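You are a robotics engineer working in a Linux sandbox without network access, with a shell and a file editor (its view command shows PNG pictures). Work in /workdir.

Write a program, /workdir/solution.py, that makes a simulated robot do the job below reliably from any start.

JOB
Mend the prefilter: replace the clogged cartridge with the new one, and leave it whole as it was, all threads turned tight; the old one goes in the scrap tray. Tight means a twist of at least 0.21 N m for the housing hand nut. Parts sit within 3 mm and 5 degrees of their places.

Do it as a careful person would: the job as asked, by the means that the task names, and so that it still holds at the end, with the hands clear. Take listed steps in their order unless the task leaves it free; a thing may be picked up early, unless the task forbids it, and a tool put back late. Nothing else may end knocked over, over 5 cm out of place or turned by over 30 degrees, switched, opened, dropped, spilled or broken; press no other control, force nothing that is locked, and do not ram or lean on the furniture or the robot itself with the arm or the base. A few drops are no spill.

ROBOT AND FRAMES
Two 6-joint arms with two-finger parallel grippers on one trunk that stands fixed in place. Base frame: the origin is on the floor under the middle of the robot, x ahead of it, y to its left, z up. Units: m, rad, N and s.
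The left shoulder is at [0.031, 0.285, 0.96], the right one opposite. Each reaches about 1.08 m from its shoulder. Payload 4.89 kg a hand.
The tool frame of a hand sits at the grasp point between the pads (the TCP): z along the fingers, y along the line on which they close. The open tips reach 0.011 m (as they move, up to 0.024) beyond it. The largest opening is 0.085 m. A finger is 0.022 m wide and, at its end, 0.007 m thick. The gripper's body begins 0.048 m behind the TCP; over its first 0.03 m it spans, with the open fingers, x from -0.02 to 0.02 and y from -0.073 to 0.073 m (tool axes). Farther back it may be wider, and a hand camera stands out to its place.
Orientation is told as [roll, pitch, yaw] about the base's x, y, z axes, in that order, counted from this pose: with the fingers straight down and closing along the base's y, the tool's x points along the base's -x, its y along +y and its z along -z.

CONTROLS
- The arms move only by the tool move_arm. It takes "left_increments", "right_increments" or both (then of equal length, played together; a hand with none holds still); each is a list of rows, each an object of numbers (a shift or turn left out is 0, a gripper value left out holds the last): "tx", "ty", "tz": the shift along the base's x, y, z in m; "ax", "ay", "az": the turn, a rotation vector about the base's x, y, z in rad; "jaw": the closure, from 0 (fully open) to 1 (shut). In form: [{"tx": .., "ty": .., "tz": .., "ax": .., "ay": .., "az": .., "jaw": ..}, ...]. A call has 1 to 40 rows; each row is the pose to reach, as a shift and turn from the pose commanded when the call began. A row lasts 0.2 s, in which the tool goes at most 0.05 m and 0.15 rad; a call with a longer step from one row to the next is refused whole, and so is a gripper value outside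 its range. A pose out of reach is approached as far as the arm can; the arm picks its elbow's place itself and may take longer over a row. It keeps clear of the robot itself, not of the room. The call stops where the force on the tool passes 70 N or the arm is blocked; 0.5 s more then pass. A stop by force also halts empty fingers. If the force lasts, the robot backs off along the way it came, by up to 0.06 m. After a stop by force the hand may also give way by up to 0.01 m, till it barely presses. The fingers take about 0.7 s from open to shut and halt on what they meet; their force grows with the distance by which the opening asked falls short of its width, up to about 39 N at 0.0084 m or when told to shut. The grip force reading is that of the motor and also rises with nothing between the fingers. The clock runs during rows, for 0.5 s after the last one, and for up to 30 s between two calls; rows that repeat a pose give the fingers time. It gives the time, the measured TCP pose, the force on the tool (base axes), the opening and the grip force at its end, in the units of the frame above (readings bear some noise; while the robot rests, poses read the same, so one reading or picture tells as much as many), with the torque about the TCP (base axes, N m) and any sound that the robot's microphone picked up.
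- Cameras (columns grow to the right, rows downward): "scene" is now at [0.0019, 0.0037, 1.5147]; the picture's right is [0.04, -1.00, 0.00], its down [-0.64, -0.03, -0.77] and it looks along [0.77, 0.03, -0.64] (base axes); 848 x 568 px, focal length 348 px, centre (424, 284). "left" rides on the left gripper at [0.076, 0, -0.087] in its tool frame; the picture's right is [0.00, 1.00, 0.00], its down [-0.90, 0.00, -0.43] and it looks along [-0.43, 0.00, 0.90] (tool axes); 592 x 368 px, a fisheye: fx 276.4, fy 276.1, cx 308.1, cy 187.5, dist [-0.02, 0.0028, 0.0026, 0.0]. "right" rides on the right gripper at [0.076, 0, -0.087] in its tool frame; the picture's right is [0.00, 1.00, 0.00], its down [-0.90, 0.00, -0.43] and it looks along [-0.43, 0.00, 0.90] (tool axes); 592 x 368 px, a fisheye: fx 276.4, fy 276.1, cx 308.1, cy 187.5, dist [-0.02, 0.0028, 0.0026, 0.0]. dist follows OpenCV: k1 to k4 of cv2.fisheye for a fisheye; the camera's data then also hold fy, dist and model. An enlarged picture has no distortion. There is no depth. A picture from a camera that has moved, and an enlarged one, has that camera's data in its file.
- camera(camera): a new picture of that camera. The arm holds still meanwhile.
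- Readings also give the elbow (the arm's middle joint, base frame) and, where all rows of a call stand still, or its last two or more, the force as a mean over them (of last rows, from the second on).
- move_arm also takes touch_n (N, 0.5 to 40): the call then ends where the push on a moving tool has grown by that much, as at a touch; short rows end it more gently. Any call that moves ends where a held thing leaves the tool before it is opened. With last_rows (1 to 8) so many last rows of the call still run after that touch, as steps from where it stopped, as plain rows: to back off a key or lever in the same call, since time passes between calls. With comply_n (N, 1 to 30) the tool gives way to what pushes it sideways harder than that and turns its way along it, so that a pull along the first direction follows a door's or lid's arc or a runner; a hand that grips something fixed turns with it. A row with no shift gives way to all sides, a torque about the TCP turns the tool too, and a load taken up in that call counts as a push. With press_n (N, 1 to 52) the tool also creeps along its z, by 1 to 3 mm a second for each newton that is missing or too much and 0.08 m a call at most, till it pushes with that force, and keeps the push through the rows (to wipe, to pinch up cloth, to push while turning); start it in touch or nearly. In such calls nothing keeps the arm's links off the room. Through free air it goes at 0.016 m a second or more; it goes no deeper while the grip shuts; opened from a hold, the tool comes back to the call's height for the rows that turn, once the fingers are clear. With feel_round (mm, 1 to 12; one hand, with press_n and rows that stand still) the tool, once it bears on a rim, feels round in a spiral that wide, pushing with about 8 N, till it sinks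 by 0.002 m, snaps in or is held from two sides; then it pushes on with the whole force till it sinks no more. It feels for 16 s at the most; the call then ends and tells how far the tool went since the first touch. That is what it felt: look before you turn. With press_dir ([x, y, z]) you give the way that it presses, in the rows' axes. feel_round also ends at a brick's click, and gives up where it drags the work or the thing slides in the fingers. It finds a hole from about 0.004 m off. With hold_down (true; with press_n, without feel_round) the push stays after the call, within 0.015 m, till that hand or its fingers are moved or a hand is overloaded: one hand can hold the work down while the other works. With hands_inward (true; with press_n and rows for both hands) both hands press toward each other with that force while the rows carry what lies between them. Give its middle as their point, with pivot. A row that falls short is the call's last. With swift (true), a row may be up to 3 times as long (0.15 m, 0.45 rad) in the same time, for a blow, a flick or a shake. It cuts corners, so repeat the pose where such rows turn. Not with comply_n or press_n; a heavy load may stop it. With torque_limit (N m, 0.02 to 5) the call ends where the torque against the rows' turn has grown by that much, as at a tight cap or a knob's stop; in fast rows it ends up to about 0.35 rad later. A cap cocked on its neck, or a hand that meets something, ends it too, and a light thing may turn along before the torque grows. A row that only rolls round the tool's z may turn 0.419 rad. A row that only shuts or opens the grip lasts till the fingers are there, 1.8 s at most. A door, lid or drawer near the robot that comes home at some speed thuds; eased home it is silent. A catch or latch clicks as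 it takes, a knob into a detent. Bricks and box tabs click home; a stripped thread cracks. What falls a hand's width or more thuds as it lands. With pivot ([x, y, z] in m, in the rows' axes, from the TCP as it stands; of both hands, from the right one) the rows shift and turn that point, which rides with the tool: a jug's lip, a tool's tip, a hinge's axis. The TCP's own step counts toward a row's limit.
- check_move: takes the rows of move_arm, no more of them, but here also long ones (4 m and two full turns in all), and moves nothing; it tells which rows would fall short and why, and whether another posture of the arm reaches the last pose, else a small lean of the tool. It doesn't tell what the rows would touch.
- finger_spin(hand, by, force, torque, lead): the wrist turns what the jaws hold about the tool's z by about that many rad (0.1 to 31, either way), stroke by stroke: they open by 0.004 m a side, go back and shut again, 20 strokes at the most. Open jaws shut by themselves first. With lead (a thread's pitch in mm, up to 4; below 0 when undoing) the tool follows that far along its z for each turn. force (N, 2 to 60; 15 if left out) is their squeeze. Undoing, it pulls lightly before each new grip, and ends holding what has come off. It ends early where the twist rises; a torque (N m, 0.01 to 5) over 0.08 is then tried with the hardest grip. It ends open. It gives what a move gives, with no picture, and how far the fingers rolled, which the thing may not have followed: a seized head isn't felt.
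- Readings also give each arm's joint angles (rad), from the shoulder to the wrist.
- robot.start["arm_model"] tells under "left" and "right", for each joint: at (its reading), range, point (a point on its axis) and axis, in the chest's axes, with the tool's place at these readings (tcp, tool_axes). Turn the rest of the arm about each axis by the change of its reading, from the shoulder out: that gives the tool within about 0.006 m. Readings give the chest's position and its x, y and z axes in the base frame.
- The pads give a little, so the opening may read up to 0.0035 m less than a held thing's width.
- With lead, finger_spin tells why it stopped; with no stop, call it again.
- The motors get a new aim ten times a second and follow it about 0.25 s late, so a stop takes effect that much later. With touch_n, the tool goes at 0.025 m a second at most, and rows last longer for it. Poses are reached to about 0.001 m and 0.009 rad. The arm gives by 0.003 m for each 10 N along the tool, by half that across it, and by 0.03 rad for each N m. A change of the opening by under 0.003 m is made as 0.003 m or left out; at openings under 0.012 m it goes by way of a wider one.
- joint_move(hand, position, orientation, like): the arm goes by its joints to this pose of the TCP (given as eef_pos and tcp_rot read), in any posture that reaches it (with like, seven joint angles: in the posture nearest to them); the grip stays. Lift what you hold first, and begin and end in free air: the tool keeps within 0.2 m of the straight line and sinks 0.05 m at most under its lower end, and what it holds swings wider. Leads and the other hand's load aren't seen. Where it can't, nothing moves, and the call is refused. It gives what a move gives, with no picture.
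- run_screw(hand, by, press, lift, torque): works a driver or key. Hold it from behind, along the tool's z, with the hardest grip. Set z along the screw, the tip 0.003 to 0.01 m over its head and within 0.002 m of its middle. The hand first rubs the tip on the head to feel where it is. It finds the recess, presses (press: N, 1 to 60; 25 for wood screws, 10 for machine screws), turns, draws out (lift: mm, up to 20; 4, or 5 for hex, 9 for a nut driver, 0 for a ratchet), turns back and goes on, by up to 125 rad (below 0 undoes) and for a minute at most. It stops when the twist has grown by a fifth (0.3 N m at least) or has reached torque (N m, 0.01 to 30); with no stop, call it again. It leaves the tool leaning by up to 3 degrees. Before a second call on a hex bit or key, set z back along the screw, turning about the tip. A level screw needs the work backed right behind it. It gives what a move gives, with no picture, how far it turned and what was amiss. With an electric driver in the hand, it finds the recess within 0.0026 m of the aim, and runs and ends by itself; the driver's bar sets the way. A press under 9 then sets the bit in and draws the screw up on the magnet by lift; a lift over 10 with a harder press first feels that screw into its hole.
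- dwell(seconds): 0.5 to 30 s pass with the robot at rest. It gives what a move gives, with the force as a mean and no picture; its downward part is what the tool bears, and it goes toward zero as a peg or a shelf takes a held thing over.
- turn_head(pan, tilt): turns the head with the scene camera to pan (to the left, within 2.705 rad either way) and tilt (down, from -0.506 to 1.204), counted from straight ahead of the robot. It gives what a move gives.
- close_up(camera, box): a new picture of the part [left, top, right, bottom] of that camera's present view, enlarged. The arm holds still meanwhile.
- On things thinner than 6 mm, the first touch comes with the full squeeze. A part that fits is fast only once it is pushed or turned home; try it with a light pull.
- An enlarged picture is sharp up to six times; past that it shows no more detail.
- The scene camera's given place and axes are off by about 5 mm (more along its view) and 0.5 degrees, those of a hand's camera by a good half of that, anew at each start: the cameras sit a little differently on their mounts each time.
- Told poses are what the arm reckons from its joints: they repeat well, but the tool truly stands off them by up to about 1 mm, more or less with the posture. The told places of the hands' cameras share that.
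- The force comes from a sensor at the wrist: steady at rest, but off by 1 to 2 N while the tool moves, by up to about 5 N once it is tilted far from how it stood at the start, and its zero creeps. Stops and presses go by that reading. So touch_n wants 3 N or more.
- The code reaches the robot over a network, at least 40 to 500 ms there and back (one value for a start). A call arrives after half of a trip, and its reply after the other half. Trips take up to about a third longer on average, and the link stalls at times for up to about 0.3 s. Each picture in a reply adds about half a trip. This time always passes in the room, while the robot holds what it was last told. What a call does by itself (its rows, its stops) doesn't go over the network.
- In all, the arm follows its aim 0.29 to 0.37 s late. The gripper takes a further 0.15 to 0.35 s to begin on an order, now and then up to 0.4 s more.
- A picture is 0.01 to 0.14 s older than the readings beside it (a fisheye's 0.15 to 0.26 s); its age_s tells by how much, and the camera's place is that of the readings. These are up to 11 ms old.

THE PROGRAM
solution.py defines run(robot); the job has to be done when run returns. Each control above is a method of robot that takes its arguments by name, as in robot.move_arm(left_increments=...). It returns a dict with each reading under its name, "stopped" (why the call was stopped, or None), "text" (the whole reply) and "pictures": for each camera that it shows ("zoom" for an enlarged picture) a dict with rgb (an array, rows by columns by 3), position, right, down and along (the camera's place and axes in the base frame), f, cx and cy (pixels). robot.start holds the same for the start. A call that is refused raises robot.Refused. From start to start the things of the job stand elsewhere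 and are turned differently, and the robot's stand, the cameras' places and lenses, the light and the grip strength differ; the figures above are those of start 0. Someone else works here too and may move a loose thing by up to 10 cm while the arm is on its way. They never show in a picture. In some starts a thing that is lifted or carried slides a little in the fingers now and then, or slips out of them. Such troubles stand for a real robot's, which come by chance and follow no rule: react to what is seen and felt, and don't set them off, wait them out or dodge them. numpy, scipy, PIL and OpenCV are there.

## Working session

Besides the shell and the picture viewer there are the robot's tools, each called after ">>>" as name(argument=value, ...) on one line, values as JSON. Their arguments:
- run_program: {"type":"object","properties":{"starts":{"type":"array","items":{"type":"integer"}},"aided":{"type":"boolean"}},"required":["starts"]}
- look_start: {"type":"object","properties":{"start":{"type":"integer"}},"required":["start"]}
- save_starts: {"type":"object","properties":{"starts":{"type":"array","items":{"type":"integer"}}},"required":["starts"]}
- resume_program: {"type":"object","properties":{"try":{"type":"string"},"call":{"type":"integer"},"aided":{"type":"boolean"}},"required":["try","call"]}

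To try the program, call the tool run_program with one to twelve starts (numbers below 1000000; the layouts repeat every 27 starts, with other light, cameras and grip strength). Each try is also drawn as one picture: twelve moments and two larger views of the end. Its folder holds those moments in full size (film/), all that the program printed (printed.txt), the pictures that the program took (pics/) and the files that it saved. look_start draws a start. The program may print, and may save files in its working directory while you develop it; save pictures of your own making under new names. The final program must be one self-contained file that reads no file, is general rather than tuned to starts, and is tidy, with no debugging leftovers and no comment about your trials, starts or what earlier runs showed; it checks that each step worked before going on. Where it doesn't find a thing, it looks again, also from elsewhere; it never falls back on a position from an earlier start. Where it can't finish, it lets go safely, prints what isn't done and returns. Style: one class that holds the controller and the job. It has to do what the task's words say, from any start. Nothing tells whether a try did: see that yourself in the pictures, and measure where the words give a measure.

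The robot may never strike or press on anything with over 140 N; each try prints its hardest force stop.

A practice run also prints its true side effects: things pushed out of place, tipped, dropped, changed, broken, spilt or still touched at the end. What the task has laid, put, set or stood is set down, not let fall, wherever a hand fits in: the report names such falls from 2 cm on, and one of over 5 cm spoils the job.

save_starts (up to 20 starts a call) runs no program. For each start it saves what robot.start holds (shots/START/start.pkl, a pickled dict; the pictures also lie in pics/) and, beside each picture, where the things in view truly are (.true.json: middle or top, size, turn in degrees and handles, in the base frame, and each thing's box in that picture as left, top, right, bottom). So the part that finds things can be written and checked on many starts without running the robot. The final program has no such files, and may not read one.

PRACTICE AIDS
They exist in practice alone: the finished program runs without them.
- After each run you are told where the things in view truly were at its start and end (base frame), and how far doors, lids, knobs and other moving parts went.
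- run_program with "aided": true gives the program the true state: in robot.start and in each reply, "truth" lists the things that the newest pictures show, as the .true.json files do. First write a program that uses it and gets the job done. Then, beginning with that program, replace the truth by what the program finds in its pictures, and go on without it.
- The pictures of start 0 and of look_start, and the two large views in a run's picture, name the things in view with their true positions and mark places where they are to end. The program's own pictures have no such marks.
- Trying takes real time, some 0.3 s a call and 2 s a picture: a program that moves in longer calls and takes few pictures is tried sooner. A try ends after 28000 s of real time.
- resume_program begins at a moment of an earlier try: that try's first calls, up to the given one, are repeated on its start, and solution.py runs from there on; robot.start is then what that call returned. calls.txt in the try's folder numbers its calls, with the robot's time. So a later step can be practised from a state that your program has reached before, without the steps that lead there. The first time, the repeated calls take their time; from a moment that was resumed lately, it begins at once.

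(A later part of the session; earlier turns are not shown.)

```bash
cd /workdir && cat build.sh && wc -l dev/main.py && sed -n 1,480p dev/main.py
```

```text
#!/bin/bash
cd /workdir
if [ "$1" = final ]; then cp dev/main.py solution.py; else cat dev/main.py dev/footer.py $1 > solution.py; fi
python3 -c "import ast;ast.parse(open('/workdir/solution.py').read())" && wc -l solution.py
1002 dev/main.py
"""Changes the cartridge of the prefilter.

The nut and the housing are taken off and stood on the bench, the clogged cartridge goes to the
scrap tray, and the new cartridge, the housing and the nut go back over the centre rod.
A part's pose is the middle of its top face and its axis, which points from foot to top.
"""
import cv2
import numpy as np
from scipy.optimize import least_squares
from scipy.spatial.transform import Rotation

UP = np.array([0.0, 0.0, 1.0])
HANDS = ("left", "right")
NUT, HOUSING, OLD, NEW = "hand nut", "housing", "clogged cartridge", "new cartridge"

# body: length of the wide part; seat: height of the top over the bench when fitted; grip: depth of the
# point gripped, and how far the TCP stays behind it; rings, bores: radius and depth of the circular edges
# on the mantle and on the end faces; tilts: the ways it can rest on the bench; side: the mantle's colour.
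CARTRIDGE = dict(radius=0.0216, height=0.064, body=0.064, seat=0.098, grip=(0.018, 0.008),
                 rings=[(0.0218, 0.0), (0.0218, 0.008), (0.0218, 0.056), (0.0218, 0.064)],
                 bores=[(0.0046, 0.0), (0.008, 0.064)], tilts=(0.0, np.pi / 2, np.pi))
PARTS = {
    NUT: dict(radius=0.0163, height=0.019, body=0.0102, seat=0.131, grip=(0.005, 0.0132),
              rings=[(0.01575, 0.0), (0.0163, 0.0102)], bores=[(0.0043, 0.0), (0.008, 0.019), (0.0043, 0.019)],
              tilts=(0.0, 0.82, np.pi / 2, np.pi), colour="dark", side="dark"),
    HOUSING: dict(radius=0.0288, height=0.078, body=0.078, seat=0.112, grip=(0.020, 0.008),
                  rings=[(0.0288, 0.0), (0.0288, 0.0046), (0.0288, 0.078)], bores=[(0.0045, 0.0), (0.0255, 0.078)],
                  tilts=(0.0, np.pi / 2, np.pi), colour="blue", side="blue"),
    OLD: dict(CARTRIDGE, colour="soiled", side="brown"),
    NEW: dict(CARTRIDGE, colour="white", side="white"),
}
ROD_TIP = 0.128         # over the bench
THREAD_LENGTH = 0.0085  # the nut rides this far over its seat before the thread takes it
CUP_RADIUS, CUP_RIM = 0.036, 0.041
TRAY_FLOOR, TRAY_RIM = 0.004, 0.030
PITCH = 0.00125
STROKE = 5.4            # rad, one sweep of the wrist
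TWIST = 0.40            # N m, about twice what counts as tight
GOOD_FIT = 0.54         # share of a part's edges that a picture has to show

OPENING = 0.085
FINGER_TIP = 0.0217     # beyond the TCP, with the jaws half open
ARM_BASE = {"left": np.array([0.06, 0.42, 0.96]), "right": np.array([0.06, -0.42, 0.96])}
OUTWARD = {"left": 1.0, "right": -1.0}
ARM_SPAN, WRIST_SIDE, WRIST_LINK, TOOL_LENGTH = 0.808, 0.134, 0.100, 0.242
MOST_LEAN, MOST_ROLL = 0.95, 2.75
LEANS = (0.0, 0.08, 0.16, 0.26, 0.4, 0.52, 0.65, 0.8, -0.2, -0.4, -0.65, -0.8, -0.92)
YAWS = np.arange(60) * np.pi / 30


def unit(vector):
    return vector / (np.linalg.norm(vector, axis=-1, keepdims=True) + 1e-12)


def ramp(value, low, high):
    return np.clip((value - low) / (high - low), 0.0, 1.0)


def apart(a, b):
    """Level distance between points."""
    return np.linalg.norm((a - b)[..., :2], axis=-1)


def grid(centre, spans, step):
    ticks = [np.arange(-round(span / step), round(span / step) + 1) * step for span in spans]
    return centre + np.stack(np.meshgrid(*ticks, indexing="ij"), -1)


def attitude(yaw, lean):
    """Tool axes with the fingers closing level and leaning from plumb towards the direction yaw."""
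    return Rotation.from_euler("ZY", [yaw, -lean]).as_matrix() @ np.diag([-1.0, 1.0, -1.0])


def is_vertical(axis):
    return abs(axis[2]) > 0.95


def extent(part, top, axis):
    """Heights of the lowest and the highest point of a part."""
    ends = top[2] - np.array([0.0, PARTS[part]["height"] * axis[2]])
    rim = PARTS[part]["radius"] * np.hypot(*axis[:2])
    return ends.min() - rim, ends.max() + rim


def rest_height(part, tilt):
    """Height of the top's middle over the floor on which the part rests with this tilt."""
    return max(depth * np.cos(tilt) + radius * np.sin(tilt) for radius, depth in PARTS[part]["rings"] + PARTS[part]["bores"])


def grip_point(part, top, axis, frame):
    depth, back = PARTS[part]["grip"]
    return top - depth * axis - back * frame[:, 2]


def open_width(part):
    return 2 * PARTS[part]["radius"] + 0.018


class PrefilterJob:
    def __init__(self, robot):
        self.robot = robot
        self.readings = dict(robot.start)
        self.lenses = {name: (robot.start["pictures"][name], self.mount(name)) for name in ("scene", *HANDS)}
        self.camera_errors = {name: np.zeros(3) for name in self.lenses}
        self.base = None        # the point of the bench top under the rod
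        self.pipes = None       # their direction
        self.tray = None        # corners of its rim
        self.bench = None       # points of the bench top and the free room round each
        self.places = {}        # part -> (top, axis) as last seen
        self.held = None        # (hand, part, top and axis in the tool's axes)
        self.upset = set()      # parts that have fallen and may no longer stand upright

    # ------------------------------------------------------------------ moving

    def call(self, control, **arguments):
        reply = getattr(self.robot, control)(**arguments)
        self.readings.update(reply)
        return reply

    def pose(self, hand):
        turn = Rotation.from_euler("xyz", self.readings[hand + "_tcp_rot"]).as_matrix()
        return np.array(self.readings[hand + "_eef_pos"]), turn @ attitude(0.0, 0.0)

    def play(self, hand, steps, first=(), **options):
        """Runs rows of (shift, turn); tells whether the call was stopped."""
        rows = [dict(zip(("tx", "ty", "tz", "ax", "ay", "az"), map(float, step))) for step in steps]
        stopped = self.call("move_arm", **{hand + "_increments": [*first, *rows]}, **options)["stopped"]
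        if self.held and "left the tool" in (stopped or ""):
            part, self.held = self.held[1], None
            self.upset.add(part)
            raise RuntimeError(f"the {part} has slipped out of the fingers")
        return bool(stopped)

    def move(self, hand, position, frame=None, pace=0.035, **options):
        """A straight move that starts and ends softly; tells whether it was stopped."""
        here, now = self.pose(hand)
        turn = np.zeros(3) if frame is None else Rotation.from_matrix(frame @ now.T).as_rotvec()
        count = int(max(np.linalg.norm(position - here) / pace, np.linalg.norm(turn) / 0.105)) + 1
        share = np.linspace(0.0, 1.0, min(count, 38) + 1)[1:]
        share = share - 0.35 * np.sin(2 * np.pi * share) / (2 * np.pi)
        return self.play(hand, np.outer([*share, 1.0, 1.0], np.r_[position - here, turn]), **options)

    def go(self, hand, position, frame=None, pace=0.035, within=0.012):
        """A move through free air that has to arrive; corrects until it is within the tolerance."""
        for _ in range(3):
            if self.move(hand, position, frame, pace):
                raise RuntimeError(f"the {hand} arm was stopped: {self.readings['stopped']}")
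            miss = np.linalg.norm(self.pose(hand)[0] - position)
            if miss < within:
                return
        if miss > max(within, 0.003):
            raise RuntimeError(f"the {hand} arm falls {miss * 1000:.0f} mm short")

    def feel_to(self, hand, position, force):
        """A slow move that ends at a touch; gives how far short of its aim it ended."""
        here = self.pose(hand)[0]
        count = int(np.linalg.norm(position - here) / 0.02) + 1
        self.play(hand, np.outer([*np.arange(1, count + 1) / count, 1.0], np.r_[position - here, 0, 0, 0]), touch_n=force)
        return (position - self.pose(hand)[0]) @ unit(position - here)

    def set_jaws(self, hand, width):
        self.play(hand, [], first=[{"jaw": max(0.0, 1.0 - width / OPENING)}])

    def rise(self, hand, height):
        here = self.pose(hand)[0]
        if here[2] < height - 0.003:
            self.go(hand, np.r_[here[:2], height], pace=0.025)

    def travel(self, hand, position, frame):
        """Up, and then across to over the position, clear of the rod; wide turns are made plumb."""
        now = self.pose(hand)[1]
        height = max(self.travel_height(now, self.held), self.travel_height(frame, self.held))
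        self.rise(hand, height)
        here, goal = self.pose(hand)[0], np.r_[position[:2], max(height, position[2])]
        yaws = [np.arctan2(-axes[0, 1], axes[1, 1]) for axes in (now, frame)]
        turn = self.wrist(hand, goal, attitude(yaws[1], 0.0))[1] - self.wrist(hand, here, attitude(yaws[0], 0.0))[1]
        if abs(turn) > 1.5:
            shares = np.linspace(0.0, 1.0, int(abs(turn) / 2.6) + 2)
            for share in shares[1:] if is_vertical(now[:, 2]) else shares:
                self.go(hand, here, attitude(yaws[0] + share * turn, 0.0), within=0.15)
        self.go(hand, goal, frame)

    def travel_height(self, frame, held):
        lowest = min(extent(held[1], frame @ held[2], frame @ held[3])[0] - 0.016, -0.045) if held else -0.055
        return self.base[2] + ROD_TIP - lowest

    def rest(self):
        """Takes the hands aside, out of the scene camera's view of the bench."""
        for hand in HANDS:
            aside = ARM_BASE[hand] + [0.45, -0.03 * OUTWARD[hand], 0.16]
            if np.linalg.norm(self.pose(hand)[0] - aside) > 0.02:
                if self.base is None:
                    self.go(hand, aside, attitude(0.0, 0.0))
                else:
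                    self.travel(hand, aside, attitude(0.0, 0.0))

    # ------------------------------------------------------------------ planning

    @staticmethod
    def wrist(hand, position, frame):
        """Spare reach of the arm at a tool pose, and the roll of its last joint."""
        centre = position - TOOL_LENGTH * frame[:, 2] - ARM_BASE[hand]
        heading = np.arctan2(centre[1], centre[0]) + OUTWARD[hand] * np.arcsin(WRIST_SIDE / np.hypot(*centre[:2]))
        normal = np.array([-np.sin(heading), np.cos(heading), 0.0])
        link = unit(np.cross(frame[:, 2], normal))
        joint = centre - WRIST_LINK * link - (centre @ normal) * normal
        return ARM_SPAN - np.linalg.norm(joint), np.arctan2(link @ -frame[:, 1], link @ -frame[:, 0])

    def obstacles(self, but):
        """What stands on the bench, as upright cylinders: x, y, height of the top, radius."""
        things = [(self.base + 0.012 * UP, 0.075), (self.base + CUP_RIM * UP, CUP_RADIUS)]
        things += [(self.base + s * self.pipes + 0.036 * UP, 0.011) for s in (-0.076, -0.062, -0.048, 0.048, 0.062, 0.076)]
        if not self.on_rod(but):
            things.append((self.base + ROD_TIP * UP, 0.005))
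        for part, (top, axis) in self.places.items():
            if part != but and not (self.on_rod(part) and self.on_rod(but)):
                ends = (top, top - PARTS[part]["height"] * axis)
                things += [(np.r_[end[:2], extent(part, top, axis)[1]], PARTS[part]["radius"]) for end in ends]
        for a, b in zip(self.tray, np.roll(self.tray, 1, 0)):
            things += [(point, 0.004) for point in np.linspace(a, b, 15)]
        return np.array([[*top, radius] for top, radius in things])

    def clearance(self, position, frame, width, things):
        """The least gaps from the gripper, taken as a set of balls, to the things and to the bench."""
        finger = [(0.006, width / 2 + 0.003, 0.016, 0.006), (-0.006, width / 2 + 0.003, 0.016, 0.006),
                  (0.0, width / 2 + 0.003, -0.002, 0.012), (0.0, width / 2 + 0.012, -0.026, 0.016),
                  (0.0, 0.05, -0.062, 0.025)]
        balls = np.array([*finger, *np.multiply(finger, [1, -1, 1, 1]), (0.0, 0.0, -0.09, 0.04),
                          (0.0, 0.0, -0.15, 0.05), (0.08, 0.0, -0.097, 0.03), (0.045, 0.0, -0.12, 0.03)])
        centres = position + balls[:, :3] @ frame.T
        beside = np.maximum(apart(centres[:, None], things[:, :3]) - things[:, 3], 0.0)
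        above = np.maximum(centres[:, 2:] - things[:, 2], 0.0)
        return (np.hypot(beside, above) - balls[:, 3:]).min(), (centres[:, 2] - balls[:, 3]).min() - self.base[2]

    def best_pose(self, hand, part, poses, things):
        """Of tool poses (cost, position, frame), the most plumb, free and comfortable one that the arm reaches."""
        best = (np.inf, None, None)
        for cost, position, frame in poses:
            lean = np.arccos(min(-frame[2, 2], 1.0))
            spare, roll = self.wrist(hand, position, frame)
            high = np.r_[position[:2], self.base[2] + ROD_TIP + max(PARTS[part]["height"], 0.05) + 0.008]
            spare = min(spare, self.wrist(hand, high, frame)[0])
            cost += abs(roll) + 3 * lean * (1 + lean) + ramp(spare, 0.04, 0.0)
            if cost < best[0] and spare > 0 and lean < MOST_LEAN and abs(roll) < MOST_ROLL:
                gap, over_bench = self.clearance(position, frame, open_width(part), things)
                cost += 3 * ramp(gap, 0.015, 0.0) + 500 * max(-gap, 0.0)
                if cost < best[0] and over_bench > 0.001:
                    best = (cost, position, frame)
        return best

    def stance(self, hand, part, hold, top, tilt, things):
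        """The best tool pose with the part, held as given, at top; a tilted part shows its top to the robot."""
        point, axis = hold
        lean = np.arctan2(-axis[0], -axis[2])
        poses = []
        for frame in (attitude(yaw, lean + turn) for yaw in YAWS for turn in {tilt, -tilt}):
            level = frame @ axis * [1, 1, 0]
            poses.append((8 * (np.sin(tilt) + level @ unit(top - ARM_BASE[hand])),
                          top + 0.5 * PARTS[part]["body"] * level - frame @ point, frame))
        return self.best_pose(hand, part, poses, things)

    def plan_grip(self, part, goal=None, tilt=0.0, hands=HANDS, leans=LEANS):
        """The hand and the tool axes that best take the part to its goal, or else to a free spot; None if none does."""
        top, axis = self.places[part]
        things = self.obstacles(part)
        choices = [YAWS] if is_vertical(axis) else np.arctan2(axis[1], axis[0]) + np.array([[0.0], [np.pi]])
        best = (np.inf, None)
        for hand in hands:
            place = self.free_spot(hand, part) + rest_height(part, tilt) * UP if goal is None else goal
            for frames in ([attitude(yaw, lean) for yaw in yaws] for lean in leans for yaws in choices):
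                poses = [(0.0, grip_point(part, top, axis, frame), frame) for frame in frames]
                cost, position, frame = self.best_pose(hand, part, poses, things)
                if cost < best[0]:
                    cost += self.stance(hand, part, (frame.T @ (top - position), frame.T @ axis), place, tilt, things)[0]
                    cost += apart(top, ARM_BASE[hand]) + apart(top, place)
                    if cost < best[0]:
                        best = (cost, (hand, frame))
        return best[1]

    def on_rod(self, part):
        return part in self.places and apart(self.places[part][0], self.base) < 0.012

    def seat(self, part):
        return self.base + PARTS[part]["seat"] * UP

    def free_spot(self, hand, part):
        """A place on the bench with room round it, near the filter and well within reach."""
        points, room = self.bench
        reach = apart(points, ARM_BASE[hand])
        cost = apart(points, self.base) - 6 * np.minimum(room, 0.09) + 6 * np.maximum(reach - 0.8, 0.0)
        return points[np.argmin(cost + 10 * (room < PARTS[part]["radius"] + 0.02))]

    # ------------------------------------------------------------------ pictures

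    def mount(self, camera):
        return (np.zeros(3), np.eye(3)) if camera == "scene" else self.pose(camera)

    def lens(self, camera):
        """The data that a picture of this camera would have now."""
        view, (origin, axes) = self.lenses[camera]
        position, frame = self.mount(camera)
        turn = frame @ axes.T
        return dict(view, position=position + turn @ (view["position"] - origin),
                    **{name: turn @ view[name] for name in ("right", "down", "along")})

    def look(self, camera, points=None):
        """A picture, enlarged round the points if any are given, with the camera's known error taken out."""
        if points is None:
            view = self.call("camera", camera=camera)["pictures"][camera]
            self.lenses[camera] = (view, self.mount(camera))
        else:
            lens = self.lens(camera)
            pixels = self.project(lens, points).reshape(-1, 2)
            size = np.array(lens["rgb"].shape[1::-1])
            low = np.clip(pixels.min(0), 0, size - 60)
            high = np.clip(pixels.max(0), low + 50, size)
            view = self.call("close_up", camera=camera, box=[int(edge) for edge in (*low, *high)])["pictures"]["zoom"]
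        error = self.mount(camera)[1] @ self.camera_errors[camera]
        return dict(view, position=view["position"] - error, colours=self.colours(view["rgb"]))

    def calibrate(self, camera, seen, known):
        """Learns the camera's error from a point whose place is known."""
        self.camera_errors[camera] += self.mount(camera)[1].T @ (seen - known)

    @staticmethod
    def project(view, points):
        ray = np.asarray(points) - view["position"]
        x, y, z = ray @ view["right"], ray @ view["down"], ray @ view["along"]
        if view.get("model") == "fisheye":
            off = np.hypot(x, y) + 1e-9
            angle = np.arctan2(off, z)
            scale = angle * np.polyval([*view["dist"][::-1], 1.0], angle * angle) / off
        else:
            scale = 1.0 / np.maximum(z, 1e-3)
        return np.stack([view["cx"] - 0.5 + view["f"] * x * scale,
                         view["cy"] - 0.5 + view.get("fy", view["f"]) * y * scale], -1)

    @staticmethod
    def sample(image, pixels):
        flat = np.clip(pixels, -9, 9999).reshape(-1, 2).astype(np.float32)
        padded = np.pad(flat, ((0, -len(flat) % 1024), (0, 0))).reshape(-1, 1024, 2)
        values = cv2.remap(image, padded, None, cv2.INTER_LINEAR, borderValue=0).reshape(-1, *image.shape[2:])
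        return values[:len(flat)].reshape(pixels.shape[:-1] + image.shape[2:])

    def shows(self, view, colour, points):
        return self.sample(view["colours"][colour], self.project(view, points))

    @staticmethod
    def colours(rgb):
        """How much each pixel looks like each material; the green bench sets the white balance."""
        rgb = cv2.GaussianBlur(rgb.astype(np.float32), (0, 0), 0.8) + 6.0
        red, blue = np.log(rgb[..., 0] / rgb[..., 1]), np.log(rgb[..., 2] / rgb[..., 1])
        light = rgb.max(-1)
        greenish = (red < -0.12) & (red > -0.55) & (blue < 0.02) & (blue > -0.35) & (light > 70)
        level, tint = (np.median(light[greenish]), np.median(red[greenish])) if greenish.mean() > 0.01 else (180.0, -0.28)
        light = light / level
        not_green = ramp(red - tint, 0.08, 0.16)
        maps = dict(
            bench=(1 - not_green) * ramp(red - tint, -0.35, -0.25) * ramp(blue, 0.08, 0.02) * ramp(light, 0.4, 0.55),
            blue=ramp(blue, 0.10, 0.22) * ramp(blue - red, 0.15, 0.3),
            red=ramp(red, 0.35, 0.55) * ramp(blue, -0.45, -0.3),
            white=not_green * ramp(red, 0.3, 0.2) * ramp(blue, -0.5, -0.4) * ramp(blue, 0.2, 0.1) * ramp(light, 0.35, 0.5),
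            brown=ramp(red, 0.15, 0.3) * ramp(blue, -0.35, -0.5),
            dark=ramp(light, 0.62, 0.48) * ramp(np.abs(blue - red), 0.4, 0.25) * ramp(red, 0.4, 0.25))
        maps["copper"] = maps["brown"] * ramp(light, 0.4, 0.6)
        maps["soiled"] = np.maximum(maps["white"], maps["brown"])
        return {name: values.astype(np.float32) for name, values in maps.items()}

    @staticmethod
    def outline(eye, tops, axes, radius, length, count):
        """Points round the silhouettes of cylinders (top arc, side, foot arc, side) and their radial directions."""
        rise = np.sum((eye - tops) * axes, -1, keepdims=True)
        level = eye - tops - rise * axes
        half = np.arccos(np.minimum(radius / (np.linalg.norm(level, axis=-1, keepdims=True) + 1e-9), 1.0))
        s = (np.arange(count) + 0.5) / count
        near, far = half * (2 * s - 1), half + 2 * (np.pi - half) * s
        angle = np.concatenate([np.where(rise > 0, far, near), -half + 0 * s,
                                np.where(rise < -length, far, near), half + 0 * s], -1)[..., None]
        depth = np.concatenate([0 * s, s, 1 + 0 * s, s])[:, None] * length
        radial = np.cos(angle) * unit(level)[:, None] + np.sin(angle) * np.cross(axes, unit(level))[:, None]
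        return tops[:, None] + radius * radial - depth * axes[:, None], radial

    def match(self, view, part, tops, axes, margin):
        """The pose, among those given, whose silhouette has the part's colour inside and not outside."""
        spec = PARTS[part]
        tops, axes = (array.reshape(-1, 3) for array in np.broadcast_arrays(tops, axes))
        mantle = tops - 0.5 * spec["body"] * axes
        towards = unit(view["position"] - mantle)
        mantle = mantle + spec["radius"] * unit(towards - np.sum(towards * axes, -1, keepdims=True) * axes)
        likely = self.shows(view, spec["side"], mantle) > 0.3
        if not likely.any():
            return tops[0], axes[0], 0.0
        tops, axes = tops[likely], axes[likely]

        def likeness(grow):
            points, _ = self.outline(view["position"], tops + grow * axes, axes, spec["radius"] + grow, spec["body"] + 2 * grow, 6)
            return self.shows(view, spec["colour"], points).mean(-1)

        scores = 0.7 * likeness(-margin) + 0.3 * likeness(-0.4 * min(spec["radius"], spec["body"])) - likeness(margin)
        best = np.argmax(scores)
        return tops[best], axes[best], scores[best]

    def edges(self, eye, spec, tops, axes):
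        """Points on the edges of a part in these poses, the edges' directions, and which of them the eye sees."""
        rise = np.sum((eye - tops) * axes, -1, keepdims=True)
        level = eye - tops - rise * axes
        distance = np.linalg.norm(level, axis=-1, keepdims=True) + 1e-9
        rows = []
        for radius, depth in spec["rings"] + spec["bores"]:
            count = 36 if radius > 0.01 else 16
            angle = (np.arange(count) + 0.5) * 2 * np.pi / count
            facing = (rise > 0.01) if depth == 0 else (rise < -depth - 0.01) & (depth >= spec["body"])
            near = (np.cos(angle) > radius / distance) & ((radius, depth) in spec["rings"])
            rows.append(np.broadcast_arrays(angle, radius, depth, False, facing | near))
        count = int(spec["body"] / 0.004) + 1
        angle = np.arccos(np.minimum(spec["radius"] / distance, 1.0)) * np.repeat([-1, 1], count)
        depth = np.tile(np.arange(count) + 0.5, 2) * spec["body"] / count
        rows.append(np.broadcast_arrays(angle, spec["radius"], depth, True, distance > spec["radius"]))
        angle, radius, depth, wall, seen = (np.concatenate(column, -1)[..., None] for column in zip(*rows))
        axes, towards = axes[:, None], unit(level)[:, None]
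        aside = np.cross(axes, towards)
        points = tops[:, None] + radius * (np.cos(angle) * towards + np.sin(angle) * aside) - depth * axes
        if self.base is not None:
            seen[(apart(points, self.base) < CUP_RADIUS) & (points[..., 2] < self.base[2] + CUP_RIM)] = False
        return points, np.where(wall, axes, np.cos(angle) * aside - np.sin(angle) * towards), seen[..., 0]

    @staticmethod
    def gradients(rgb, blur):
        """The structure tensor of a picture: xx, xy and yy at each pixel."""
        down, right = np.gradient(np.log(cv2.GaussianBlur(rgb.astype(np.float32), (0, 0), blur) + 20), axis=(0, 1))
        return np.stack([(right * right).sum(-1), (right * down).sum(-1), (down * down).sum(-1)], -1)

    def trace(self, view, points, directions):
        """Edge points in the picture, and the edges' normals there."""
        pixels = self.project(view, points)
        return pixels, unit(self.project(view, points + 1e-4 * directions) - pixels)[..., ::-1] * [1, -1]

    def contrast(self, tensor, pixels, normals):
        """How much more the picture changes along the normals than across them."""
        xx, xy, yy = np.moveaxis(self.sample(tensor, pixels), -1, 0)
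        x, y = np.moveaxis(normals, -1, 0)
        return (xx - yy) * (x * x - y * y) + 4 * xy * x * y

    def rate(self, view, spec, tops, axes):
        """For each pose, the share of the part's edges that run along edges of the picture."""
        tensor = self.gradients(view["rgb"], 2.0)
        tensor /= tensor[..., :1] + tensor[..., 2:] + 0.012 ** 2
        scores = []
        for first in range(0, len(tops), 2000):
            points, directions, seen = self.edges(view["position"], spec, tops[first:first + 2000], axes[first:first + 2000])
            scores.append((self.contrast(tensor, *self.trace(view, points, directions)) * seen).sum(-1) / seen.sum(-1))
        return np.concatenate(scores)

    def snap(self, tensor, pixels, normals, reach):
        """The likeliest edge of the picture within reach of each pixel, and whether there is one."""
        steps = np.arange(-reach, reach + 0.1, 0.5)
        normal = normals[:, None]
        line = pixels[:, None] + steps[:, None] * normal
        sharp = np.mean([self.contrast(tensor, line + k * normal[..., ::-1] * [1, -1], normal) for k in (-2, 0, 2)], 0)
        sharp = np.sqrt(np.maximum(sharp, 0.0))
        peak = (sharp >= np.roll(sharp, 1, 1)) & (sharp > np.roll(sharp, -1, 1)) & (sharp > 0.008) & (np.abs(steps) < reach)
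        merit = peak * np.sqrt(sharp) * np.exp(-0.85 * (steps / reach) ** 2)
        best = np.clip(merit.argmax(1), 1, len(steps) - 2)
        a, b, c = (sharp[np.arange(len(best)), best + k] for k in (-1, 0, 1))
        offset = steps[best] + 0.25 * (a - c) / np.minimum(a - 2 * b + c, -1e-9)
        return pixels + offset[:, None] * normals, merit.max(1) > 0

    def refine(self, view, tensor, spec, top, axis, freedom):
        """Draws a pose onto the picture's edges along the rows of freedom (shift, turn); gives it with its support."""
        def moved(q):
            return top + (q @ freedom)[:3], Rotation.from_rotvec((q @ freedom)[3:])

        def misses(q):
            place, turn = moved(q)
            return np.sum((self.project(view, place + turn.apply(local)) - found) * normals, -1)[good]

        q = np.zeros(len(freedom))
        for reach in (5.0, 3.0, 2.5):
            place, turn = moved(q)
            points, directions, seen = (a[0] for a in self.edges(view["position"], spec, place[None], turn.apply(axis)[None]))
```

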